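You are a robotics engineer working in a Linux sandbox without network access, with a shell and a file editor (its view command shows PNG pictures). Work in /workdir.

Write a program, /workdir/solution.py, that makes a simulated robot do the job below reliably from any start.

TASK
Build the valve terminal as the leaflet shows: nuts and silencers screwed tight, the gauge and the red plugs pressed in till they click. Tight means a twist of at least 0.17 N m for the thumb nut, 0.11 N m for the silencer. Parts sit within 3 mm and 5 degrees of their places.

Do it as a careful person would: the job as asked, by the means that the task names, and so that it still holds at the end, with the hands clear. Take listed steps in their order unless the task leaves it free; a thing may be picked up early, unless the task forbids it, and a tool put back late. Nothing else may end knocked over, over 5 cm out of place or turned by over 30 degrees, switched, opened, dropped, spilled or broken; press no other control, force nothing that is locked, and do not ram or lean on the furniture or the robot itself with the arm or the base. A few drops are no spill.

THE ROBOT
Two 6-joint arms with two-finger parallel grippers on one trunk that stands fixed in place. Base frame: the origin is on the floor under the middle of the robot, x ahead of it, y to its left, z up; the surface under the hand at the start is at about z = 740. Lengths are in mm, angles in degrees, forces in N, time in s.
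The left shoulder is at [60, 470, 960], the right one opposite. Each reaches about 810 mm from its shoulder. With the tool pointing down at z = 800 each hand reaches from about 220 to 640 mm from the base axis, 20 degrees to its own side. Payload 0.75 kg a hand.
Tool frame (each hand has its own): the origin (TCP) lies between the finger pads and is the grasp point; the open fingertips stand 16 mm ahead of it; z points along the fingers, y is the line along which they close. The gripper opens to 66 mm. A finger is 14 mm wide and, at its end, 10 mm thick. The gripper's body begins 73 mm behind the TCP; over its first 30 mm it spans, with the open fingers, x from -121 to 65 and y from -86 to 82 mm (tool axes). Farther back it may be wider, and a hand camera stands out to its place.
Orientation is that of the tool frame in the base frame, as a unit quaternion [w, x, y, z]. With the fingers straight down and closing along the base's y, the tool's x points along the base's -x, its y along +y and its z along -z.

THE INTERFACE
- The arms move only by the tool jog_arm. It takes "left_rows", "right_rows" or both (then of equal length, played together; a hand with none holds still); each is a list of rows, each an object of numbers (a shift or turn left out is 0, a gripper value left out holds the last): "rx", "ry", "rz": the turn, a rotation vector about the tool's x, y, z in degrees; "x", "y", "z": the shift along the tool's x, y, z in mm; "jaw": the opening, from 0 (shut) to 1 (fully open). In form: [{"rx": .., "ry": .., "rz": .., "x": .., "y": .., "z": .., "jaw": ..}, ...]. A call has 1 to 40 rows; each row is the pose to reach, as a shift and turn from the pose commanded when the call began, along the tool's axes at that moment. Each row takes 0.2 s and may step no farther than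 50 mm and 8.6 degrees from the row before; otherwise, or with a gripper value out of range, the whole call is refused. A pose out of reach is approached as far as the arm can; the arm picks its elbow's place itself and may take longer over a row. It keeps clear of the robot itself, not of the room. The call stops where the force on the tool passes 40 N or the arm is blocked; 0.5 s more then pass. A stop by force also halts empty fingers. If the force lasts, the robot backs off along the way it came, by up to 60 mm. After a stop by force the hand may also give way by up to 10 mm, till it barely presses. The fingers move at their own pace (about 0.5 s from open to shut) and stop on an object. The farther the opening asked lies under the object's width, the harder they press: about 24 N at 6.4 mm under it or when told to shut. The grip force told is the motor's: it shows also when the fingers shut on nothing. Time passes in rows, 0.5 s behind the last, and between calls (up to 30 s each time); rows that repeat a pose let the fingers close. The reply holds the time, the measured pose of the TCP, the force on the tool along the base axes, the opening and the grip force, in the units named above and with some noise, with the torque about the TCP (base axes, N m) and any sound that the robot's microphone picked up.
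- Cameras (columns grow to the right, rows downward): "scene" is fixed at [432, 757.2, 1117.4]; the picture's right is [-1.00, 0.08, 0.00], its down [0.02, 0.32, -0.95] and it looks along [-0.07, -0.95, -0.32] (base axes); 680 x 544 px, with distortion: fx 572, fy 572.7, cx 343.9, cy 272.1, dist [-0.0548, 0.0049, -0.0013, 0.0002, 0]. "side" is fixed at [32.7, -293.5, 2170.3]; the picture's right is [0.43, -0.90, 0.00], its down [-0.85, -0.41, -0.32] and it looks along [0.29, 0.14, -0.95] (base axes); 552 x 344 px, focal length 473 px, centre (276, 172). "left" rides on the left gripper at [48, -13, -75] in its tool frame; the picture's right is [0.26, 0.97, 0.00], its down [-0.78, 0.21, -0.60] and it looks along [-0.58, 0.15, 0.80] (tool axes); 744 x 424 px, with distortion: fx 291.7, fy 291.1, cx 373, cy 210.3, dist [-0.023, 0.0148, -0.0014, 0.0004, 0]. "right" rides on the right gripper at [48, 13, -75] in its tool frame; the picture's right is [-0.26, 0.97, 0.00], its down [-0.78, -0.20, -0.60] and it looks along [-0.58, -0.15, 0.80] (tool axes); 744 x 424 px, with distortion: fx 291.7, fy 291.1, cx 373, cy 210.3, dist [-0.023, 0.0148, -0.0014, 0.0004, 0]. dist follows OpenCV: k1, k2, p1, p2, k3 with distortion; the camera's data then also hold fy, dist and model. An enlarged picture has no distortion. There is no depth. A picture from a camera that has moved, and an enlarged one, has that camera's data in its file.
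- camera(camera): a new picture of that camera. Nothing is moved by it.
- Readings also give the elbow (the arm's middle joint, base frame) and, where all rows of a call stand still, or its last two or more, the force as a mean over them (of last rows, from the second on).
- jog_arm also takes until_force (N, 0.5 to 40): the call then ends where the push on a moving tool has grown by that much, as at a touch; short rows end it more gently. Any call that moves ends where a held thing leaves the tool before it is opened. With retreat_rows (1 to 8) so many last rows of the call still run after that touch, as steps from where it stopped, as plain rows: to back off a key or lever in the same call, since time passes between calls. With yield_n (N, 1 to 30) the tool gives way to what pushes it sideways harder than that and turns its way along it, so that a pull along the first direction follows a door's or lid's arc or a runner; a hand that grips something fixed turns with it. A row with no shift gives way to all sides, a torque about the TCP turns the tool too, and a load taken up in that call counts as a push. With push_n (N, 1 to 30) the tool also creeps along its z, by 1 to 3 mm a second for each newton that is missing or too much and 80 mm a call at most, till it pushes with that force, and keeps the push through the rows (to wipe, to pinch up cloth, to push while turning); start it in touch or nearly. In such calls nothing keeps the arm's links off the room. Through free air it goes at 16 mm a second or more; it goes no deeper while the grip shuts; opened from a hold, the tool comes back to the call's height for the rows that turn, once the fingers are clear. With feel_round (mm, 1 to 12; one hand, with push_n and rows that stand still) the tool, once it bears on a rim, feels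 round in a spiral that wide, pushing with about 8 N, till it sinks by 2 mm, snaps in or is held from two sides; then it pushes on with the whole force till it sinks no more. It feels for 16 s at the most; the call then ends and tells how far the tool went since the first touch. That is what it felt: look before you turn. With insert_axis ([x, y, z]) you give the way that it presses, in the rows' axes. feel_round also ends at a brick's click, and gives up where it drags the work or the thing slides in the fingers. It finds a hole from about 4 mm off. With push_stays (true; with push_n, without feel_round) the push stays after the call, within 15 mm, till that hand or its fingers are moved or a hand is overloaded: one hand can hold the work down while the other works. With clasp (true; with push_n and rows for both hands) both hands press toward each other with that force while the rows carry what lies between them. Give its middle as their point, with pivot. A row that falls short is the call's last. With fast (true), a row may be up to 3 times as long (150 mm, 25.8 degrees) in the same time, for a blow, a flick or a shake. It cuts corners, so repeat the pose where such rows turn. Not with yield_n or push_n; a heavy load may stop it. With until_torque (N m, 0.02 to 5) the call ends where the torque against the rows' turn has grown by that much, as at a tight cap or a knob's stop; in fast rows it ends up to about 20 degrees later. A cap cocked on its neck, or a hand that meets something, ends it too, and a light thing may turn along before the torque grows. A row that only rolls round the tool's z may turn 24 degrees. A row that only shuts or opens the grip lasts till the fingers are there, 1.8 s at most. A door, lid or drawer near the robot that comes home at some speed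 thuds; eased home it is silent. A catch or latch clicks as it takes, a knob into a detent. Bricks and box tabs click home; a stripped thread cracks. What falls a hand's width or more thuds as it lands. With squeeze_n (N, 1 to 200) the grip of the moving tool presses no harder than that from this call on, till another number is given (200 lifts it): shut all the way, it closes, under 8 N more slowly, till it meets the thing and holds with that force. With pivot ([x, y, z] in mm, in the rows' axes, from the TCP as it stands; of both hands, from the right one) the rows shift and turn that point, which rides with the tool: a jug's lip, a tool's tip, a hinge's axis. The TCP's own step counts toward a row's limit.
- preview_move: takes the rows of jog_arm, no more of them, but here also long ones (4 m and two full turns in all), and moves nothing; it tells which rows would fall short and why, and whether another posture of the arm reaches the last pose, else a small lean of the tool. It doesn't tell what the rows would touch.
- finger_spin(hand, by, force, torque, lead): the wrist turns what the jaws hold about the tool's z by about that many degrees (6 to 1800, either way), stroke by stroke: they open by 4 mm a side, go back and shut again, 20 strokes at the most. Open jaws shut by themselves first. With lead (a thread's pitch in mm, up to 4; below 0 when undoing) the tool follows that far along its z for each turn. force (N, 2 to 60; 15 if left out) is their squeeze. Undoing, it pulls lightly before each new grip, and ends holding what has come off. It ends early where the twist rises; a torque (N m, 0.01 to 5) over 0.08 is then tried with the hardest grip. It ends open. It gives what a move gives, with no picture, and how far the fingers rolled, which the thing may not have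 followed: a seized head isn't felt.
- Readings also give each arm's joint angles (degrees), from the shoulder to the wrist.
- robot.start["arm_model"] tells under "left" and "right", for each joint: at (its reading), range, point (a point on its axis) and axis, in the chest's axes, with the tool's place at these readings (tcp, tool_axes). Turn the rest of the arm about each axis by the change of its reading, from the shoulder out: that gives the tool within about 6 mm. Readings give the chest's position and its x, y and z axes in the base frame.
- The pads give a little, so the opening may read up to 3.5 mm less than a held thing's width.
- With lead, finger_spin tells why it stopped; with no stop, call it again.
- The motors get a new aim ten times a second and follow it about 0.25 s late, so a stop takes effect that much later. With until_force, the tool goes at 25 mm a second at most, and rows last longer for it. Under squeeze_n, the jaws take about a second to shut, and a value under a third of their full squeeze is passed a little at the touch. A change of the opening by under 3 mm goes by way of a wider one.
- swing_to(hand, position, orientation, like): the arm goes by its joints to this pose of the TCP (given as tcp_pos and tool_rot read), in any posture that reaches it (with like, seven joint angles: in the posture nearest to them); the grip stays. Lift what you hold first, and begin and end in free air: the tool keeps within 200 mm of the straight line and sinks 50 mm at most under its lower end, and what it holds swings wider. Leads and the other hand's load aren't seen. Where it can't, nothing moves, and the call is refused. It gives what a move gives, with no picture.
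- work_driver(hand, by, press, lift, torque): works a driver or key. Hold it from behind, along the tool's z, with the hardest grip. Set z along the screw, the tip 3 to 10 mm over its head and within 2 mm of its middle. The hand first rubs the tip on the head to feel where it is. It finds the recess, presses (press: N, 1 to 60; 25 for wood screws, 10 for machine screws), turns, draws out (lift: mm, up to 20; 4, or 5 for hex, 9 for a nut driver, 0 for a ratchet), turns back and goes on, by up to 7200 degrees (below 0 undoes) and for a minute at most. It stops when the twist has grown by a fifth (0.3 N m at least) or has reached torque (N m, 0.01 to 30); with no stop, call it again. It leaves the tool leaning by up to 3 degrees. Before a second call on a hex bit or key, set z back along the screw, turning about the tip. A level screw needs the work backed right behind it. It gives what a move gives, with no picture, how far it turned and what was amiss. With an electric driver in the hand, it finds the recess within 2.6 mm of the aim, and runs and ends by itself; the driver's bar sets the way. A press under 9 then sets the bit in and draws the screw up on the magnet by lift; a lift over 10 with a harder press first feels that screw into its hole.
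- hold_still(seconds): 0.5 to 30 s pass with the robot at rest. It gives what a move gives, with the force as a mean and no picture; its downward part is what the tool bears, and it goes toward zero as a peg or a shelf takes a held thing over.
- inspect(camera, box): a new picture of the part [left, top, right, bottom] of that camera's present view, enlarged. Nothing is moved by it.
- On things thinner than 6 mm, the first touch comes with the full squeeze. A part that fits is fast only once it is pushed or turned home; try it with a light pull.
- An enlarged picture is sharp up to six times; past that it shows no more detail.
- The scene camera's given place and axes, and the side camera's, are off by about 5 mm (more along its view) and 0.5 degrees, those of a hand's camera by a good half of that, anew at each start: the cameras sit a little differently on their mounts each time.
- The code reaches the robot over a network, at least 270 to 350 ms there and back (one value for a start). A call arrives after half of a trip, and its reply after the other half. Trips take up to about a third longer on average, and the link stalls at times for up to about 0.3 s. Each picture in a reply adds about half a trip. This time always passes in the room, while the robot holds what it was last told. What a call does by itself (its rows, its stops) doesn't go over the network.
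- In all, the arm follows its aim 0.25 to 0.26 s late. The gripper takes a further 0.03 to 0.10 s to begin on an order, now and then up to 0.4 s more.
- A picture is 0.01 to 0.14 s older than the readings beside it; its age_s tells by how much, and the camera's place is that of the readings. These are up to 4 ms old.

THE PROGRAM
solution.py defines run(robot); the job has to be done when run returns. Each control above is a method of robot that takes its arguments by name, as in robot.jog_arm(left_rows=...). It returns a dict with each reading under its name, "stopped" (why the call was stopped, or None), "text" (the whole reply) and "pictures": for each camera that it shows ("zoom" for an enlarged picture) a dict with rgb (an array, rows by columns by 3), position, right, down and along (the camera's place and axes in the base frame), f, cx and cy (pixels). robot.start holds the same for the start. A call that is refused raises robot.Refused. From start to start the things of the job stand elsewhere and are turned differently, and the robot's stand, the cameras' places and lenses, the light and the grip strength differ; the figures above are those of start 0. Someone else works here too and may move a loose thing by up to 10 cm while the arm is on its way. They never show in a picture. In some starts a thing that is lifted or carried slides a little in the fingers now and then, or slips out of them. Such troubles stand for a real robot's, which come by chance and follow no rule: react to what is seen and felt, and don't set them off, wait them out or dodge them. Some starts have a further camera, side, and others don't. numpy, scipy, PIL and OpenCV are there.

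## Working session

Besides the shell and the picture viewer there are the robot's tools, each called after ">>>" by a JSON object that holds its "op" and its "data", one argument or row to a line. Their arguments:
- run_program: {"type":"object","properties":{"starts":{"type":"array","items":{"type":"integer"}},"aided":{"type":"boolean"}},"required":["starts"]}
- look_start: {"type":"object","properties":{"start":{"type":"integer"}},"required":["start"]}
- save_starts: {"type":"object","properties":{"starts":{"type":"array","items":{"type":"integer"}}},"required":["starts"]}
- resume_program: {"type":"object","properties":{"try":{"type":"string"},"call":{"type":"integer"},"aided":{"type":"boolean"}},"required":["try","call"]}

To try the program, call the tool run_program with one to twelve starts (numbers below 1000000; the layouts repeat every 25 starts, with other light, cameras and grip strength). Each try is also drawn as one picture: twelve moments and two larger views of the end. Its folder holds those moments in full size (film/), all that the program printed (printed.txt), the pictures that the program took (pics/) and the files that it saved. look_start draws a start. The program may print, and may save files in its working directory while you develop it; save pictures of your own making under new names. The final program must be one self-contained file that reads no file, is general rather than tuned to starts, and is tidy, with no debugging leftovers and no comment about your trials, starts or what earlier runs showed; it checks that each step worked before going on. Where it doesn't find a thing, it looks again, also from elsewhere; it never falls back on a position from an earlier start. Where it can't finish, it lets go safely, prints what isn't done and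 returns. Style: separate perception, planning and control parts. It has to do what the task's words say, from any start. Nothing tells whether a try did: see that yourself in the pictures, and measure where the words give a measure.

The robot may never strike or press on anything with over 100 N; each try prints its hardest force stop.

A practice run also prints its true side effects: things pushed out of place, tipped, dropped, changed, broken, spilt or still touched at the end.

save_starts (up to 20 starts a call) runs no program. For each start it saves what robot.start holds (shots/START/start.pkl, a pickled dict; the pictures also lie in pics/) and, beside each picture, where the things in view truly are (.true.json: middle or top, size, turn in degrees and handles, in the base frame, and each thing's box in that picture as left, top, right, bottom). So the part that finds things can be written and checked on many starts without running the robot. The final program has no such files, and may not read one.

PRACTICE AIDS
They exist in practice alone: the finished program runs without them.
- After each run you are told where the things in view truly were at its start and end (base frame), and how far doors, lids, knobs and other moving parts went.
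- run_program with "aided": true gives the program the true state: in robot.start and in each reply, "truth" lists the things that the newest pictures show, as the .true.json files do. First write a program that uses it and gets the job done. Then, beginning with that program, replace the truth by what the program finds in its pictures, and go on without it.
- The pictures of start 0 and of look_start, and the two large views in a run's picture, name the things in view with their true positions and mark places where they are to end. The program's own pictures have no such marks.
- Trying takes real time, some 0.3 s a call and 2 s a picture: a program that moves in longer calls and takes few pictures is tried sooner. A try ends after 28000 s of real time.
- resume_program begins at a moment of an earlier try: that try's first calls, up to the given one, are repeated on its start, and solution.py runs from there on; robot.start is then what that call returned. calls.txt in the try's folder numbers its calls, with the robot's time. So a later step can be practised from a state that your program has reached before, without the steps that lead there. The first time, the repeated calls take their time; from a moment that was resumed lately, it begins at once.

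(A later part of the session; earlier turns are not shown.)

```bash
cd /workdir && ls && ls -la src exp && wc -l src/*.py
```

```text
__pycache__
exp
mk
mont
nt
pics
py
runs
shots
solution.py
src
src_0
src_1
src_2
src_2b
src_3
src_old
start0
tmp
tools_m.py
exp:
total 108
drwxr-xr-x  2 agent agent 4096 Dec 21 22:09 .
drwxr-xr-x 16 agent agent 4096 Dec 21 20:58 ..
-rw-r--r--  1 agent agent  254 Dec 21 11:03 all.py
-rw-r--r--  1 agent agent 1775 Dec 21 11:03 ba.py
-rw-r--r--  1 agent agent 3208 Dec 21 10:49 base.py
-rw-r--r--  1 agent agent   19 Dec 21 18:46 cfg.py
-rw-r--r--  1 agent agent  396 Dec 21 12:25 data.py
-rw-r--r--  1 agent agent 5087 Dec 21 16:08 dev.py
-rw-r--r--  1 agent agent 3896 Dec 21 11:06 dims.py
-rw-r--r--  1 agent agent 2103 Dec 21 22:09 drop.py
-rw-r--r--  1 agent agent 2147 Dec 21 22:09 drop1.py
-rw-r--r--  1 agent agent 1278 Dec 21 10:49 e1.py
-rw-r--r--  1 agent agent 2189 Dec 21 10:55 e2.py
-rw-r--r--  1 agent agent 1247 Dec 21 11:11 e3.py
-rw-r--r--  1 agent agent  653 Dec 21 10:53 kin.py
-rw-r--r--  1 agent agent   36 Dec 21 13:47 main.py
-rw-r--r--  1 agent agent 1390 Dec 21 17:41 n1.py
-rw-r--r--  1 agent agent 7574 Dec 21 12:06 x0.py
-rw-r--r--  1 agent agent  712 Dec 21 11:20 x1.py
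-rw-r--r--  1 agent agent 1006 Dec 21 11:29 x2.py
-rw-r--r--  1 agent agent 1151 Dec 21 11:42 x3.py
-rw-r--r--  1 agent agent 1524 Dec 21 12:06 x4.py
-rw-r--r--  1 agent agent 1116 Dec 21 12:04 x5.py
-rw-r--r--  1 agent agent 1119 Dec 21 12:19 x6.py
-rw-r--r--  1 agent agent 1115 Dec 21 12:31 x7.py

src:
total 160
drwxr-xr-x  2 agent agent  4096 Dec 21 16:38 .
drwxr-xr-x 16 agent agent  4096 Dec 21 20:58 ..
-rw-r--r--  1 agent agent  9679 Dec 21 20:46 10_geometry.py
-rw-r--r--  1 agent agent  8018 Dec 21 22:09 20_parts.py
-rw-r--r--  1 agent agent  4283 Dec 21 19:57 25_robot.py
-rw-r--r--  1 agent agent 13503 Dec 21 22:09 30_fit.py
-rw-r--r--  1 agent agent 12845 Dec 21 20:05 35_detect.py
-rw-r--r--  1 agent agent  6138 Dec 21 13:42 42_calibration.py
-rw-r--r--  1 agent agent  5221 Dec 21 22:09 44_world.py
-rw-r--r--  1 agent agent  8778 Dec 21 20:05 46_eye.py
-rw-r--r--  1 agent agent 17954 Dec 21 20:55 50_plan.py
-rw-r--r--  1 agent agent 12104 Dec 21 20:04 60_arm.py
-rw-r--r--  1 agent agent 16769 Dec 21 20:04 70_skills.py
-rw-r--r--  1 agent agent 10500 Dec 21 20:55 80_job.py
   252 src/10_geometry.py
   170 src/20_parts.py
    81 src/25_robot.py
   252 src/30_fit.py
   236 src/35_detect.py
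   125 src/42_calibration.py
   120 src/44_world.py
   162 src/46_eye.py
   319 src/50_plan.py
   261 src/60_arm.py
   352 src/70_skills.py
   236 src/80_job.py
  2566 total
```

```bash
cd /workdir && ls -la runs/029_*/ | head -150; cat exp/drop.py exp/drop1.py
```

```text
runs/029_start125/:
total 71800
drwxr-xr-x  4 agent agent     4096 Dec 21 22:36 .
drwxr-xr-x 96 agent agent     4096 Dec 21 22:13 ..
-rw-r--r--  1 agent agent     8377 Jan  1  1970 calls.txt
drwxr-xr-x  2 agent agent     4096 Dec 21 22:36 film
-rw-r--r--  1 agent agent  1122614 Jan  1  1970 film.png
-rw-r--r--  1 agent agent 48987005 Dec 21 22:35 log.pkl
-rw-r--r--  1 agent agent    18593 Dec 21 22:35 notes.txt
drwxr-xr-x  2 agent agent    12288 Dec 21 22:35 pics
-rw-r--r--  1 agent agent        0 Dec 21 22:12 printed.txt
-rw-r--r--  1 agent agent   135165 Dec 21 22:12 solution.py
-rw-r--r--  1 agent agent 23206660 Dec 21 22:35 views.pkl

runs/029_start126/:
total 94404
drwxr-xr-x  4 agent agent     4096 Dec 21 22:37 .
drwxr-xr-x 96 agent agent     4096 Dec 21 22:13 ..
-rw-r--r--  1 agent agent     9795 Jan  1  1970 calls.txt
drwxr-xr-x  2 agent agent     4096 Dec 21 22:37 film
-rw-r--r--  1 agent agent  1208654 Jan  1  1970 film.png
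-rw-r--r--  1 agent agent 60443602 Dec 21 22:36 log.pkl
-rw-r--r--  1 agent agent    18604 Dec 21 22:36 notes.txt
drwxr-xr-x  2 agent agent    12288 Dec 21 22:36 pics
-rw-r--r--  1 agent agent        0 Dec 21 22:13 printed.txt
-rw-r--r--  1 agent agent   135165 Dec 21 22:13 solution.py
-rw-r--r--  1 agent agent 34808292 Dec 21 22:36 views.pkl

runs/029_start127/:
total 85552
drwxr-xr-x  4 agent agent     4096 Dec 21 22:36 .
drwxr-xr-x 96 agent agent     4096 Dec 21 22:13 ..
-rw-r--r--  1 agent agent     8228 Jan  1  1970 calls.txt
drwxr-xr-x  2 agent agent     4096 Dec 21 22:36 film
-rw-r--r--  1 agent agent  1252184 Jan  1  1970 film.png
-rw-r--r--  1 agent agent 57128436 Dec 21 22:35 log.pkl
-rw-r--r--  1 agent agent    19328 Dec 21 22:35 notes.txt
drwxr-xr-x  2 agent agent    12288 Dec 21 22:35 pics
-rw-r--r--  1 agent agent        0 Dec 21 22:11 printed.txt
-rw-r--r--  1 agent agent   135165 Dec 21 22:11 solution.py
-rw-r--r--  1 agent agent 29019841 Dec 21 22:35 views.pkl

runs/029_start128/:
total 80720
drwxr-xr-x  4 agent agent     4096 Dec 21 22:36 .
drwxr-xr-x 96 agent agent     4096 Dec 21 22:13 ..
-rw-r--r--  1 agent agent     8217 Jan  1  1970 calls.txt
drwxr-xr-x  2 agent agent     4096 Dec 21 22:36 film
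-rw-r--r--  1 agent agent  1176611 Jan  1  1970 film.png
-rw-r--r--  1 agent agent 54026318 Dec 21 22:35 log.pkl
-rw-r--r--  1 agent agent    20314 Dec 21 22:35 notes.txt
drwxr-xr-x  2 agent agent    12288 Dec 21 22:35 pics
-rw-r--r--  1 agent agent        0 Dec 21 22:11 printed.txt
-rw-r--r--  1 agent agent   135165 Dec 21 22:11 solution.py
-rw-r--r--  1 agent agent 27245796 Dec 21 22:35 views.pkl

runs/029_start130/:
total 67832
drwxr-xr-x  4 agent agent     4096 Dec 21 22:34 .
drwxr-xr-x 96 agent agent     4096 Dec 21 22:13 ..
-rw-r--r--  1 agent agent     7522 Jan  1  1970 calls.txt
drwxr-xr-x  2 agent agent     4096 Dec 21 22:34 film
-rw-r--r--  1 agent agent  1232597 Jan  1  1970 film.png
-rw-r--r--  1 agent agent 47257472 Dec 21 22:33 log.pkl
-rw-r--r--  1 agent agent    20649 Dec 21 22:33 notes.txt
drwxr-xr-x  2 agent agent    12288 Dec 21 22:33 pics
-rw-r--r--  1 agent agent        0 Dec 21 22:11 printed.txt
-rw-r--r--  1 agent agent   135165 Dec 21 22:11 solution.py
-rw-r--r--  1 agent agent 20763703 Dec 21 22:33 views.pkl

runs/029_start131/:
total 92692
drwxr-xr-x  4 agent agent     4096 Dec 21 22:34 .
drwxr-xr-x 96 agent agent     4096 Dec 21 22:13 ..
-rw-r--r--  1 agent agent     8523 Jan  1  1970 calls.txt
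drwxr-xr-x  2 agent agent     4096 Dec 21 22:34 film
-rw-r--r--  1 agent agent  1205234 Jan  1  1970 film.png
-rw-r--r--  1 agent agent 59988833 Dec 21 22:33 log.pkl
-rw-r--r--  1 agent agent    16460 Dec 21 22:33 notes.txt
drwxr-xr-x  2 agent agent    12288 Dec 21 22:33 pics
-rw-r--r--  1 agent agent        0 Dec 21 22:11 printed.txt
-rw-r--r--  1 agent agent   135165 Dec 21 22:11 solution.py
-rw-r--r--  1 agent agent 33517139 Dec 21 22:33 views.pkl

runs/029_start132/:
total 85028
drwxr-xr-x  4 agent agent     4096 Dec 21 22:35 .
drwxr-xr-x 96 agent agent     4096 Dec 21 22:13 ..
-rw-r--r--  1 agent agent     8027 Jan  1  1970 calls.txt
drwxr-xr-x  2 agent agent     4096 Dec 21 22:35 film
-rw-r--r--  1 agent agent  1191502 Jan  1  1970 film.png
-rw-r--r--  1 agent agent 55598221 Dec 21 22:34 log.pkl
-rw-r--r--  1 agent agent    18395 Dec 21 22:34 notes.txt
drwxr-xr-x  2 agent agent    12288 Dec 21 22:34 pics
-rw-r--r--  1 agent agent        0 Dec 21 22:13 printed.txt
-rw-r--r--  1 agent agent   135165 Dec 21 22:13 solution.py
-rw-r--r--  1 agent agent 30080783 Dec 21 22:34 views.pkl

runs/029_start133/:
total 88232
drwxr-xr-x  4 agent agent     4096 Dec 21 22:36 .
drwxr-xr-x 96 agent agent     4096 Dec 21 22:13 ..
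-rw-r--r--  1 agent agent     8329 Jan  1  1970 calls.txt
drwxr-xr-x  2 agent agent     4096 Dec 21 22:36 film
-rw-r--r--  1 agent agent  1165010 Jan  1  1970 film.png
-rw-r--r--  1 agent agent 57805526 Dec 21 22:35 log.pkl
-rw-r--r--  1 agent agent    15940 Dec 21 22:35 notes.txt
drwxr-xr-x  2 agent agent    12288 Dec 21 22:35 pics
-rw-r--r--  1 agent agent        0 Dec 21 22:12 printed.txt
-rw-r--r--  1 agent agent   135165 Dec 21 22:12 solution.py
-rw-r--r--  1 agent agent 31177458 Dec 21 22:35 views.pkl

runs/029_start137/:
total 84704
drwxr-xr-x  4 agent agent     4096 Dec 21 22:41 .
drwxr-xr-x 96 agent agent     4096 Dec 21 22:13 ..
-rw-r--r--  1 agent agent     8805 Jan  1  1970 calls.txt
drwxr-xr-x  2 agent agent     4096 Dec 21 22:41 film
-rw-r--r--  1 agent agent  1171460 Jan  1  1970 film.png
-rw-r--r--  1 agent agent 56311206 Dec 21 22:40 log.pkl
-rw-r--r--  1 agent agent    19094 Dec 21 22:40 notes.txt
drwxr-xr-x  2 agent agent    12288 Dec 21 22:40 pics
-rw-r--r--  1 agent agent        0 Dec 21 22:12 printed.txt
-rw-r--r--  1 agent agent   135165 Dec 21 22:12 solution.py
-rw-r--r--  1 agent agent 29047878 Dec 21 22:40 views.pkl

runs/029_start139/:
total 20336
drwxr-xr-x  4 agent agent     4096 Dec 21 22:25 .
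drwxr-xr-x 96 agent agent     4096 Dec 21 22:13 ..
-rw-r--r--  1 agent agent     3855 Jan  1  1970 calls.txt
drwxr-xr-x  2 agent agent     4096 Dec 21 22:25 film
-rw-r--r--  1 agent agent  1207538 Jan  1  1970 film.png
-rw-r--r--  1 agent agent 19438661 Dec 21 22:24 log.pkl
-rw-r--r--  1 agent agent    13264 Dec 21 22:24 notes.txt
drwxr-xr-x  2 agent agent     4096 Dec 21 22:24 pics
-rw-r--r--  1 agent agent      401 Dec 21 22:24 printed.txt
-rw-r--r--  1 agent agent   135165 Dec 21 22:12 solution.py
-rw-r--r--  1 agent agent        0 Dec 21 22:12 views.pkl

runs/029_start143/:
total 74864
drwxr-xr-x  4 agent agent     4096 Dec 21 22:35 .
drwxr-xr-x 96 agent agent     4096 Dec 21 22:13 ..
-rw-r--r--  1 agent agent     8029 Jan  1  1970 calls.txt
drwxr-xr-x  2 agent agent     4096 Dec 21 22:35 film
-rw-r--r--  1 agent agent  1221573 Jan  1  1970 film.png
-rw-r--r--  1 agent agent 51130118 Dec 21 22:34 log.pkl
-rw-r--r--  1 agent agent    19069 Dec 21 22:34 notes.txt
drwxr-xr-x  2 agent agent    12288 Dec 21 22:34 pics

TIME_CAP[0] = 1100
TNAMES = {BAR: 'clamp bar', NUT: 'thumb nut', SILENCER: 'silencer', PLUG: 'blanking plug', GAUGE: 'pressure gauge', BLANK: 'blanking block'}
def drop_parts(J, rng, kinds, near_share=0.5):
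    W = J.world
    for kind in kinds:
        parts = W.loose_of(kind)
        if not parts: continue
        part = parts[0]
        try:
            hand = J._take(Plan(W, part, None))
            at = hand.load.frame[:3, 3].copy()
            if rng.random() < near_share:
                rim = np.r_[grid([48], np.arange(-230, 140, 10), [0]), grid(np.arange(-80, 45, 5), [143, -237], [0])]
                rim = apply(W.station, rim); d = np.linalg.norm((rim - hand.arm.linkage.shoulder)[:, :2], axis=1)
                rim = rim[d < 600]; at = rim[rng.integers(len(rim))] + rng.normal(0, 7, 3)
            elif np.linalg.norm((at - hand.arm.linkage.shoulder)[:2]) > 600:
                at = at + 60 * unit((hand.arm.linkage.shoulder - at) * [1, 1, 0])
            for _ in range(60):
                a = rng.uniform(0, 2 * np.pi)
                frame = pose((at[0], at[1], 800), turn(rng.uniform(12, 40) * np.array([np.cos(a), np.sin(a), 0])) @ about(Z, rng.uniform(-40, 40)) @ hand.load.frame[:3, :3])
                if kind is BAR: frame = pose((at[0], at[1], 800), about(Z, rng.uniform(-40, 40)) @ hand.load.frame[:3, :3] @ about(Y, rng.uniform(-40, 40)))
                tool = frame @ hand.grasp.tool
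                if np.isfinite(strain(hand.arm.joints_for(tool), tool)): break
            else: tool = hand.arm.tool
            if Terrain(W.bodies()).gap(apply(tool, hand._outline(66)), Terrain.NEAR) < 8: tool = raised(tool, 8 - Terrain(W.bodies()).gap(apply(tool, hand._outline(66)), Terrain.NEAR))
            hand.move_to(tool)
            hand.part = None
            hand.arm.grip(66)
            hand.rise()
            note('DROPPED', kind.name, at)
        except Trouble as t:
            note('TROUBLE', t)
            if part in W.loose: W.loose.remove(part)
            for hand in J.hands.values():
                hand.part = None; hand.arm.grip(66); hand.rise()

def job(robot):
    J = Job(robot); W = J.world; out = open('views.pkl', 'wb'); seen = {}
    rng = np.random.default_rng(int(abs(robot.start['pictures']['right']['rgb'].astype(int).sum())))
    J._calibrate(); J._survey(GAUGE)
    drop_parts(J, rng, [BLUE_VALVE, GREEN_VALVE, BLANK, ORANGE_VALVE, BAR, NUT, NUT, SILENCER, SILENCER, GAUGE, PLUG])
    def dump(tag, hand):
        e = hand.eye
        pics = [(cv2.imencode('.png', p.rgb)[1], p.f, p.centre) for p in e.pictures]
        pickle.dump(dict(tag=tag, hand=hand.name, pics=pics, camera=e.camera, tool=hand.arm.tool, opening=hand.arm.opening, station=W.station, leaflet=W.leaflet, truth=list(TRUTH)), out); out.flush()
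    for name, places in J.TABLE_VIEWS.items():
        hand = J._use(name)
        for x, y, yaw, tilt in places:
            hand.move_to(hand_pose((x, y, 1010), yaw, tilt), FULL_OPENING); hand.eye.shoot(); dump('survey', hand)
            for t in TRUTH: seen[(t['name'], tuple(np.round(np.array(t['centre']) / 6)))] = t
    W.loose = []
    true_station = np.array([min((374, 424), key=lambda x: abs(x - W.station[0, 3])), min((-38, -88, -138), key=lambda y: abs(y - W.station[1, 3])), 776])
    things = [t for t in seen.values() if t['name'] in list(TNAMES.values()) + ['solenoid valve'] and (t['tilt'] > 2 or t['name'] == 'clamp bar')]
    things.sort(key=lambda t: t['centre'][1])
    for t in things:
        target = np.array(t['centre']) + W.station[:3, 3] - true_station
        note('THING', t['name'], t['centre'], t['tilt'])
        try:
            hand = J._use_nearer(target)
            for view in ((170, 30, -10), (170, 90, 22), (170, -30, 22), (170, 30, 25)):
                if t['name'] == 'clamp bar': view = (230, *view[1:])
                hand.move_to(view_pose(W.calibration, hand.name, target, *view), FULL_OPENING, stay_clear=True)
                hand.eye.shoot(Body(BLUE_VALVE.shape, pose(target - 22 * Z)) if t['name'] == 'solenoid valve' or t['name'] == 'blanking block' else None if t['name'] == 'clamp bar' else Body(GAUGE.shape, pose(target - 17 * Z)))
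                dump(t, hand)
        except Trouble as e: note('TROUBLE', e)
```

```bash
cd /workdir && ./mk exp/cfg.py; cat src/10_geometry.py src/20_parts.py src/25_robot.py
```

```text
import contextlib
import copy
import functools
import itertools
from dataclasses import dataclass

import cv2
import numpy as np
from scipy.ndimage import maximum_filter1d, uniform_filter1d
from scipy.optimize import nnls
from scipy.spatial.transform import Rotation


# ======================================================================================
# Geometry: poses are 4 x 4 matrices; lengths in mm, angles in degrees
# ======================================================================================

X, Y, Z = np.eye(3)


def turn(vector):
    """Rotation matrix of a rotation vector in degrees."""
    return cv2.Rodrigues(np.radians(np.asarray(vector, float)))[0]


def turn_vector(rotation):
    return np.degrees(Rotation.from_matrix(rotation).as_rotvec())


def about(axis, angles):
    """Rotation matrices about a unit axis, one for each angle."""
    angles = np.radians(angles)[..., None, None]
    return (np.cos(angles) * np.eye(3) + np.sin(angles) * np.cross(np.eye(3), axis)
            + (1 - np.cos(angles)) * np.outer(axis, axis))


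def pose(position=(0, 0, 0), rotation=np.eye(3)):
    result = np.zeros(np.broadcast_shapes(np.shape(position)[:-1], rotation.shape[:-2]) + (4, 4))
    result[..., :3, :3], result[..., :3, 3], result[..., 3, 3] = rotation, position, 1
    return result


def turned(axis, angles):
    return pose(rotation=about(axis, angles))


def yawed(angles):
    return turned(Z, angles)


def inverse(frame):
    back = frame[:3, :3].T
    return pose(-back @ frame[:3, 3], back)


def apply(frames, points):
    """Points given in a frame, or in each of a stack of frames, as seen from outside."""
    points = np.asarray(points, float) @ np.swapaxes(frames[..., :3, :3], -1, -2)
    return points + (frames[:3, 3] if frames.ndim == 2 else frames[:, None, :3, 3])


def moved(frame, shift):
    return pose(shift) @ frame


def raised(frame, height):
    return moved(frame, np.multiply.outer(height, Z))


def twist_pose(twist):
    """Pose of six numbers: a shift and a rotation vector."""
    return pose(twist[:3], turn(twist[3:]))


def pose_twist(frame):
    return np.r_[frame[:3, 3], turn_vector(frame[:3, :3])]


def adjoint(frame):
    """Turns a small twist in `frame` into the same motion in the frame that it is given in."""
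    result = np.kron(np.eye(2), frame[:3, :3])
    result[:3, 3:] = np.radians(np.cross(frame[:3, 3], frame[:3, :3].T).T)
    return result


def spread(*deviations):
    return np.diag(np.square(deviations))


def unit(vector):
    return vector / np.maximum(np.linalg.norm(vector, axis=-1, keepdims=True), 1e-9)


def angle_between(a, b):
    return float(np.degrees(np.arccos(np.clip(unit(a) @ unit(b), -1, 1))))


def turns_from(frame, frames):
    """By how much each of the frames is turned from that one."""
    return np.degrees(np.arccos(np.clip((np.einsum("nij,ij->n", frames[:, :3, :3], frame[:3, :3]) - 1) / 2, -1, 1)))


def heading(vector):
    return float(np.degrees(np.arctan2(vector[1], vector[0])))


def wrap(angle):
    return (angle + 180.0) % 360.0 - 180.0


def turn_between(a, b):
    """The smallest turn that brings direction a onto direction b, as a rotation matrix."""
    axis = np.cross(a, b)
    return turn(angle_between(a, b) * (unit(axis) if np.linalg.norm(axis) > 1e-9 else Y))


def grid(*lines):
    """All combinations of the values, one to a row."""
    return np.stack(np.meshgrid(*lines, indexing="ij"), -1).reshape(-1, len(lines)).astype(float)


def span(reach, step):
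    return np.arange(-round(reach / step), round(reach / step) + 1) * step


@dataclass
class Solid:
    """A convex piece between two parallel polygons whose corners run anticlockwise about z."""
    bottom: np.ndarray
    top: np.ndarray
    colour: tuple
    painted: bool = False


def rectangle(x, y, z):
    return np.array([[x[0], y[0], z], [x[1], y[0], z], [x[1], y[1], z], [x[0], y[1], z]], float)


def circle(radius, z, at=(0, 0), corners=24):
    angles = np.arange(corners) * 2 * np.pi / corners
    radius = radius * 2 / (1 + np.cos(np.pi / corners))
    return np.c_[at[0] + radius * np.cos(angles), at[1] + radius * np.sin(angles), np.full(corners, z)]


def block(x, y, z, colour):
    return Solid(rectangle(x, y, z[0]), rectangle(x, y, z[1]), colour)


def rod(radius, z, colour, at=(0, 0), top_radius=None, corners=24):
    return Solid(circle(radius, z[0], at, corners), circle(top_radius or radius, z[1], at, corners), colour)


def paint(outline, colour):
    """A flat mark, such as a gasket or the mouth of a hole, on a level face."""
    return Solid(outline - 0.02 * Z, outline + 0.05 * Z, colour, painted=True)


class Shape:
    """A union of convex solids that casts rays and lists its visible edges."""

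    def __init__(self, solids):
        self.solids = solids
        most = max(len(solid.top) for solid in solids) + 2
        planes, ends, sides, owners = [], [], [], []
        for index, solid in enumerate(solids):
            low, high = solid.bottom, solid.top
            count = len(low)
            this, after = np.arange(count), (np.arange(count) + 1) % count
            normals = np.r_[unit(np.cross(low[after] - low, high - low)), [-Z, Z]]
            faces = np.c_[normals, -np.sum(normals * np.r_[low, low[:1], high[:1]], axis=1)]
            planes.append(faces[np.minimum(np.arange(most), count + 1)])
            lid = np.full(count, count + 1)
            groups = [(high, high[after], lid if solid.painted else this, lid)]
            if not solid.painted:
                groups += [(low, low[after], this, lid - 1), (low[after], high[after], this, after)]
            for start, end, first, second in groups:
                ends.append(np.stack([start, end], 1))
                sides.append(np.stack([faces[first], faces[second]], 1))
                owners.append(np.full(count, index))
        self.planes = np.array(planes)
        self.edge_ends, self.edge_sides, self.edge_owner = map(np.concatenate, (ends, sides, owners))
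        bend = np.sum(self.edge_sides[:, 0, :3] * self.edge_sides[:, 1, :3], axis=1)
        self.edge_sharp = (bend < 0.5) | (bend > 0.99999)
        corners = [np.r_[solid.bottom, solid.top] for solid in solids]
        self.corners = np.concatenate(corners)
        self.centres = np.array([points.mean(0) for points in corners])
        self.radii = np.array([np.linalg.norm(points - points.mean(0), axis=1).max() for points in corners])
        self.colours = np.array([solid.colour for solid in solids], float)
        self.middle = (self.corners.min(0) + self.corners.max(0)) / 2
        self.radius = float(np.linalg.norm(self.corners - self.middle, axis=1).max())

    def lowest(self, frame):
        """The height of its lowest point when it has that pose."""
        return apply(frame, self.corners)[:, 2].min()

    def cast(self, origin, rays):
        """For each ray: the multiple of it at which it first hits, the solid hit and the normal there."""
        depth = np.full(len(rays), np.inf)
        solid = np.full(len(rays), -1)
        normal = np.zeros((len(rays), 3))
        towards = self.centres - origin
        ahead = unit(rays) @ towards.T
        ray, piece = np.nonzero((np.sum(towards ** 2, 1) - ahead ** 2 < self.radii ** 2) & (ahead > -self.radii))
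        if len(ray) == 0:
            return depth, solid, normal
        height = (self.planes[..., :3] @ origin + self.planes[..., 3])[piece]
        slope = np.einsum("nfk,nk->nf", self.planes[piece, :, :3], rays[ray])
        slope[slope == 0] = 1e-12
        crossing = -height / slope
        entries = np.where(slope < 0, crossing, -np.inf)
        face = entries.argmax(1)
        enter = entries[np.arange(len(face)), face]
        hit = np.nonzero((enter < np.where(slope > 0, crossing, np.inf).min(1)) & (enter > 0))[0]
        hit = hit[np.argsort(-enter[hit])]
        depth[ray[hit]] = enter[hit]
        solid[ray[hit]] = piece[hit]
        normal[ray[hit]] = self.planes[piece[hit], face[hit], :3]
        return depth, solid, normal

    def facing_edges(self, eye):
        """Indices of the outline and of the sharp edges that face the eye."""
        facing = self.edge_sides[..., :3] @ eye + self.edge_sides[..., 3] > 0
        return np.nonzero((facing[:, 0] != facing[:, 1]) | (facing.all(1) & self.edge_sharp))[0]


def skin(solids, step):
    """The solids' corners and points all over their faces, about `step` apart."""
    def between(first, last):
        return np.linspace(first, last, int(np.linalg.norm(last - first, axis=-1).max() * 2 / step) + 2).reshape(-1, 3)

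    points = [np.r_[solid.bottom, solid.top] for solid in solids if len(solid.top) == 4]
    corners = sum(map(len, points))
    for solid in solids:
        count = int(np.linalg.norm(solid.bottom - np.roll(solid.bottom, 1, axis=0), axis=1).max() * 2 / step) + 2
        bottom, top = (np.linspace(ring, np.roll(ring, 1, axis=0), count).reshape(-1, 3)
                       for ring in (solid.bottom, solid.top))
        points += [between(bottom, top), between(bottom, bottom.mean(0)), between(top, top.mean(0))]
    points = np.concatenate(points)
    return points[np.union1d(np.arange(corners), np.unique(np.round(points / step), axis=0, return_index=True)[1])]


def lattice(box, step):
    """Points in rows and columns over a block's sides and top, at most `step` apart."""
    low, high = box.bottom[0], box.top[2]
    points = grid(*(np.linspace(first, last, int((last - first) / step) + 2) for first, last in zip(low, high)))
    return points[np.isclose(points[:, :2], low[:2]).any(1) | np.isclose(points, high).any(1)]


@dataclass
class Body:
    shape: Shape
    frame: np.ndarray


# ======================================================================================
# The things of the job. A part's origin is the middle of its foot; z is up when it stands.
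# The station's origin lies on the manifold's top face under the middle valve, with the ports toward -x.
# ======================================================================================

TABLE_TOP = 740.0
MANIFOLD_HEIGHT = 36.0
VALVE_PLACES = (56.0, 28.0, 0.0, -28.0, -56.0)
PORTS = (-47.0, -71.0)
PORT_TOP = 10.0
PIN_TOP = 7.5
STUDS = ((-10.0, 90.0), (-10.0, -90.0))
STUD_TOP = 53.5
EXHAUSTS = ((12.0, -140.0), (-66.0, -140.0))
GAUGE_PORT = (-27.0, -180.0)
DIAL_HEIGHT, ARC_RADIUS, ARC_ANGLE = 34.8, 13.0, 13.5
MAT_X, MAT_Y = (-130.0, 550.0), (-800.0, 360.0)

MAT, ALUMINIUM, STEEL, GREY = (98, 125, 112), (200, 200, 198), (150, 150, 140), (162, 167, 169)
DARK, BLACK, WHITE, HOLE = (68, 69, 71), (48, 48, 49), (216, 216, 214), (85, 85, 80)
BLUE, GREEN, ORANGE, RED = (64, 126, 196), (70, 152, 90), (208, 98, 66), (188, 48, 52)
BRASS, OLIVE, BRONZE, YELLOW = (164, 139, 68), (88, 102, 52), (158, 116, 68), (210, 165, 40)


def manifold_shape():
    solids = [block((-84, 34), (-204, 110), (-30, 0), ALUMINIUM),
              block((-90, 42), (-233, 139), (-MANIFOLD_HEIGHT, -30), DARK)]
    for y in VALVE_PLACES:
        solids.append(paint(rectangle((-26, 26), (y - 10.5, y + 10.5), 0), DARK))
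        solids += [paint(circle(2.2, 0.05, (x, y), 12), STEEL) for x in (2, -4, -10)]
        solids += [rod(2, (0, PIN_TOP), HOLE, (x, y), 1.2, 12) for x in (-19, 12)]
        for x in PORTS:
            solids += [rod(6.8, (0, 8), ALUMINIUM, (x, y), corners=16), rod(7.2, (8, PORT_TOP), BLUE, (x, y)),
                       paint(circle(3.3, PORT_TOP, (x, y), 16), HOLE)]
    solids += [rod(3, (0, STUD_TOP), STEEL, at, corners=16) for at in STUDS]
    solids += [paint(circle(5.2, 0, at), HOLE) for at in EXHAUSTS]
    return Shape(solids + [paint(circle(4.4, 0, GAUGE_PORT), HOLE)])


def leaflet_shape():
    """A board that leans back along x, cut into level strips."""
    rims = [rectangle((x - 96, x - 92), (-210, 210), x * 265 / 188) for x in np.linspace(0, 188, 20)]
    return Shape([Solid(low, high, WHITE) for low, high in zip(rims, rims[1:])])


def valve_shape(colour):
    return Shape([block((3.8, 27), (-10.7, 10.7), (30, 45.3), colour), block((-27, 27), (-11, 11), (0, 30), GREY),
                  block((-27.6, -27), (-10, 10), (3, 25.7), BLACK), paint(circle(2, 45.3, (20.7, 0), 12), YELLOW)])


MANIFOLD = manifold_shape()
BENCH = Shape([block(MAT_X, MAT_Y, (-MANIFOLD_HEIGHT - 20, -MANIFOLD_HEIGHT), MAT),
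               block((-32, 142), (-407, -289), (-MANIFOLD_HEIGHT, -20), GREY),
               block((-34, -18), (-219, -204.5), (-23, -7), OLIVE)])
LEAFLET = leaflet_shape()


@dataclass
class Pinch:
    """Where the pads may meet a part: the line along which they close, a point on it and the width there."""
    axis: np.ndarray
    point: tuple
    width: float


@dataclass(eq=False)
class Kind:
    """A sort of part. Its shape's first solid has the colour that gives it away.

    `ups` are its own directions that may point up when it rests, and `alike` is the turn about z
    after which it fits its seat just the same (0 for any turn)."""
    name: str
    shape: Shape
    ups: tuple
    pinches: tuple
    alike: float
    is_round: bool = False

    def rests(self):
        """Its poses at rest on a level face, with its middle over the origin."""
        frames = [pose(rotation=turn_between(up, Z)) for up in self.ups]
        return [moved(frame, -np.r_[apply(frame, self.shape.middle)[:2], self.shape.lowest(frame)]) for frame in frames]


BLOCK_PINCHES = (*(Pinch(Y, (x, 0, 22), 22) for x in (0, -15, 15)), Pinch(X, (0, 0, 22), 54))


def valve_kind(name, colour):
    return Kind(name, valve_shape(colour), (Z, Y, -Y, X, -X, np.array([0.445, 0, -0.895])),
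                BLOCK_PINCHES, 360)


BLUE_VALVE = valve_kind("blue valve", BLUE)
GREEN_VALVE = valve_kind("green valve", GREEN)
ORANGE_VALVE = valve_kind("orange valve", ORANGE)
BLANK = Kind("blanking block",
             Shape([block((-27, 27), (-11, 11), (0, 30), BLACK), block((8.2, 24.2), (-8.1, 8.1), (30, 33.4), WHITE)]),
             (Z, Y, -Y, X, -X, np.array([0.096, 0, -0.995])), BLOCK_PINCHES, 360)
BAR = Kind("clamp bar",
           Shape([block((-8, 8), (-102, 102), (0, 10), BRASS)]
                 + [paint(circle(3.7, 10, (0, y)), (70, 55, 25)) for y in (90, -90)]),
           (Z, X), (Pinch(X, (0, 0, 6.2), 16), Pinch(Z, (0, 0, 5), 10)), 180)
NUT = Kind("thumb nut",
           Shape([rod(12.2, (7, 18.2), BLACK), rod(7.5, (0, 7), BLACK),
                  paint(circle(3.3, 18.2, corners=16), (8, 8, 8))]),
           (Z, X, -Z), (Pinch(Y, (0, 0, 12.6), 24.4), Pinch(Z, (0, 0, 9.1), 18.2)), 0, True)
SILENCER = Kind("silencer",
                Shape([rod(8.5, (22.5, 43.2), BRONZE, top_radius=6.3), rod(9.8, (7.6, 22.5), OLIVE),
                       rod(4.9, (0, 7.6), OLIVE), rod(6.3, (43.2, 45), BRONZE, top_radius=4.7)]),
                (Z, X), (Pinch(Y, (0, 0, 17), 19.6), Pinch(Z, (0, 0, 22.5), 45)), 0, True)
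GAUGE = Kind("gauge",
             Shape([rod(17.9, (17, DIAL_HEIGHT), BLACK, corners=32), rod(3.7, (0, 8), OLIVE), rod(6.4, (8, 17), OLIVE),
                    paint(circle(15.9, DIAL_HEIGHT, corners=32), WHITE)]),
             (Z, X, -Z), (Pinch(Y, (0, 0, 26), 35.8), Pinch(Z, (0, 0, 17.4), 34.8)), 360, True)
PLUG = Kind("red plug",
            Shape([rod(6, (8.8, 25.6), RED), rod(2.8, (0, 8.8), RED), rod(6, (25.6, 27), RED, top_radius=4.7)]),
            (Z, X), (Pinch(Y, (0, 0, 19), 12), Pinch(Z, (0, 0, 13.5), 27)), 0, True)
KINDS = (BLUE_VALVE, GREEN_VALVE, ORANGE_VALVE, BAR, BLANK, GAUGE, SILENCER, PLUG, NUT)


@dataclass
class Thread:
    """How far above its seat a screw's thread starts, how high on it the fingertips go, and the twist that is tight."""
    length: float
    hold: float
    twist: float
    pitch: float = 1.0


@dataclass(eq=False)
class Step:
    """One part of the leaflet: its seat in the station, how far above it the part enters, how it is fixed,
    and by how much the hand that brings it may slant."""
    kind: Kind
    where: str
    seat: np.ndarray
    entry: float
    fixing: str
    slant: float
    thread: Thread = None

    def __str__(self):
        return f"the {self.kind.name} {self.where}"

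    @property
    def start_height(self):
        """How far above its seat the part stands once it has been brought there."""
        return self.thread.length if self.thread else 0.0

    def sits_right(self, offset):
        """Whether a part with this pose in the seat's frame is in its seat, or on the thread to it."""
        alike = self.kind.alike
        skew = (heading(offset[:, 0]) + alike / 2) % alike - alike / 2 if alike else 0.0
        return (np.hypot(*offset[:2, 3]) < 2.5 and offset[2, 3] < self.start_height + 2.5
                and angle_between(offset[:3, 2], Z) < 4.5 and abs(skew) < 4.5)


VALVE_STEPS = [Step(kind, f"on place {index + 1}", pose((0, VALVE_PLACES[index], 0)), PIN_TOP, "set", 31)
               for kind, index in ((BLUE_VALVE, 0), (GREEN_VALVE, 1), (BLUE_VALVE, 3), (ORANGE_VALVE, 4), (BLANK, 2))]
BAR_STEP = Step(BAR, "over the studs", pose((STUDS[0][0], 0, 30)), STUD_TOP - 30, "set", 31)
NUT_STEPS = [Step(NUT, f"on the {side} stud", pose((*at, 40)), STUD_TOP - 40, "screw", 16, Thread(6.0, 10.0, 0.17))
             for side, at in zip(("left", "right"), STUDS)]
SILENCER_STEPS = [Step(SILENCER, f"in the {side} exhaust", pose((*at, -7)), 7, "screw", 2, Thread(4.1, 13.0, 0.11))
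                  for side, at in zip(("far", "near"), EXHAUSTS)]
GAUGE_STEP = Step(GAUGE, "in its port", pose((*GAUGE_PORT, -8)), 8, "press", 2)
PLUG_STEPS = [Step(PLUG, f"in the {side} port of the blanked place", pose((x, 0, 1.2)), PORT_TOP - 1.2, "press", 2)
              for side, x in zip(("far", "near"), PORTS)]
STEPS = [*VALVE_STEPS, BAR_STEP, *NUT_STEPS, *SILENCER_STEPS, GAUGE_STEP, *PLUG_STEPS]


# ======================================================================================
# The robot: the shape of a hand in the tool's frame, and the kinematics of an arm
# ======================================================================================

HANDS = ("left", "right")
FULL_OPENING = 66.0
FINGERTIP = 16.6
UPPER_ARM = (59.55, 300.0)
FOREARM = 300.0
WRIST_TO_TCP = 199.6

DECK = Shape([block((0, 170), (-700, 700), (TABLE_TOP, 835), BLACK)])
HOUSING = [block((-35, 35), (-84, 82), (-105, -73), BLACK), block((35, 65), (-28, 28), (-102, -72), BLACK),
           block((-121, -35), (-30, 30), (-145, -86), BLACK)]
WRIST = block((-42, 42), (-42, 42), (-240, -105), BLACK)
FINGER_ENDS = [block((-7, 7), y, (-6, FINGERTIP - 0.1), BLACK) for y in ((-10, -0.1), (0.1, 10))]


def finger_solids(opening):
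    """Both fingers, from their tips back to the housing."""
    sections = [(FINGERTIP, 5.2, 5.2, 0.4, 2.3), (-24, 17.4, 14.5, 3.5, 19), (-34, 25, 19, 5, 25), (-70, 31, 28, 7, 28)]
    solids = []
    for side in (np.eye(4), yawed(180)):
        rings = [apply(side, np.c_[[-wide, wide, narrow, -narrow], opening / 2 + np.repeat([inner, outer], 2), [z] * 4])
                 for z, wide, narrow, inner, outer in sections]
        solids += [Solid(back, front, BLACK) for front, back in itertools.pairwise(rings)]
    return solids


def hand_pose(position, yaw=0.0, tilt=0.0):
    """The tool pointing down with its camera toward the robot, then tilted to point ahead, then turned about z."""
    return pose(position, about(Z, yaw) @ about(Y, 180.0 - tilt))


class Linkage:
    """The nominal arm. Joints: waist, shoulder, elbow, forearm roll, wrist pitch, wrist roll."""

    def __init__(self, hand, start):
        model = start["arm_model"][hand]
        self.shoulder = np.array(model["point"][1]) + np.round(start["chest position"])
        self.sense = np.array([1, 1, 1, 1, 1, 1]) if hand == "right" else np.array([-1, 1, 1, -1, 1, -1])

    def _places(self, joints):
        q = joints * self.sense
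        upper = about(Z, q[0]) @ about(Y, q[1])
        elbow = self.shoulder + upper @ [UPPER_ARM[0], 0, UPPER_ARM[1]]
        fore = upper @ about(Y, q[2]) @ about(Z, q[3])
        wrist = elbow + FOREARM * fore[:, 2]
        tool = fore @ about(Y, q[4]) @ about(Z, q[5])
        return pose(elbow, upper), pose(wrist, fore), pose(wrist + WRIST_TO_TCP * tool[:, 2], tool)

    def forward(self, joints):
        return self._places(joints)[2]

    @staticmethod
    def reach(joints):
        """How far out from the shoulder the wrist is."""
        shoulder, elbow = np.radians(joints[1:3])
        return UPPER_ARM[0] * np.cos(shoulder) + UPPER_ARM[1] * np.sin(shoulder) + FOREARM * np.sin(shoulder + elbow)

    def twists(self, joints):
        """How one degree of each joint moves the tool: six columns of twists in the base frame."""
        elbow, wrist, tool = (frame[:3].T for frame in self._places(joints))
        axes = np.array([Z, elbow[1], elbow[1], wrist[2], wrist[1], tool[2]]) * self.sense[:, None]
        places = np.array([self.shoulder, self.shoulder, elbow[3], wrist[3], wrist[3], wrist[3]])
        return np.c_[np.radians(np.cross(places, axes)), axes].T

    def backward(self, tools, near=None):
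        """Joint angles for poses of the tool, elbow up and wrist bent down; the arm stretches for those too far."""
        x, y, z = np.moveaxis(tools[..., :3, 3] - WRIST_TO_TCP * tools[..., :3, 2] - self.shoulder, -1, 0)
        upper, offset = np.hypot(*UPPER_ARM), np.arctan2(*UPPER_ARM)
        bend = np.arccos(np.clip((x * x + y * y + z * z - upper ** 2 - FOREARM ** 2) / (2 * upper * FOREARM), -1, 1))
        lean = np.arctan2(np.hypot(x, y), z) - np.arctan2(FOREARM * np.sin(bend), upper + FOREARM * np.cos(bend))
        arm = np.degrees([np.arctan2(y, x), lean - offset, bend + offset])
        rest = about(Y, -arm[1] - arm[2]) @ about(Z, -arm[0]) @ tools[..., :3, :3]
        wrist = np.degrees([np.arctan2(rest[..., 1, 2], rest[..., 0, 2]), np.arccos(np.clip(rest[..., 2, 2], -1, 1)),
                            np.arctan2(rest[..., 2, 1], -rest[..., 2, 0])])
        joints = np.moveaxis(np.concatenate([arm, wrist]), 0, -1) * self.sense
        return joints if near is None else near + wrap(joints - near)
```

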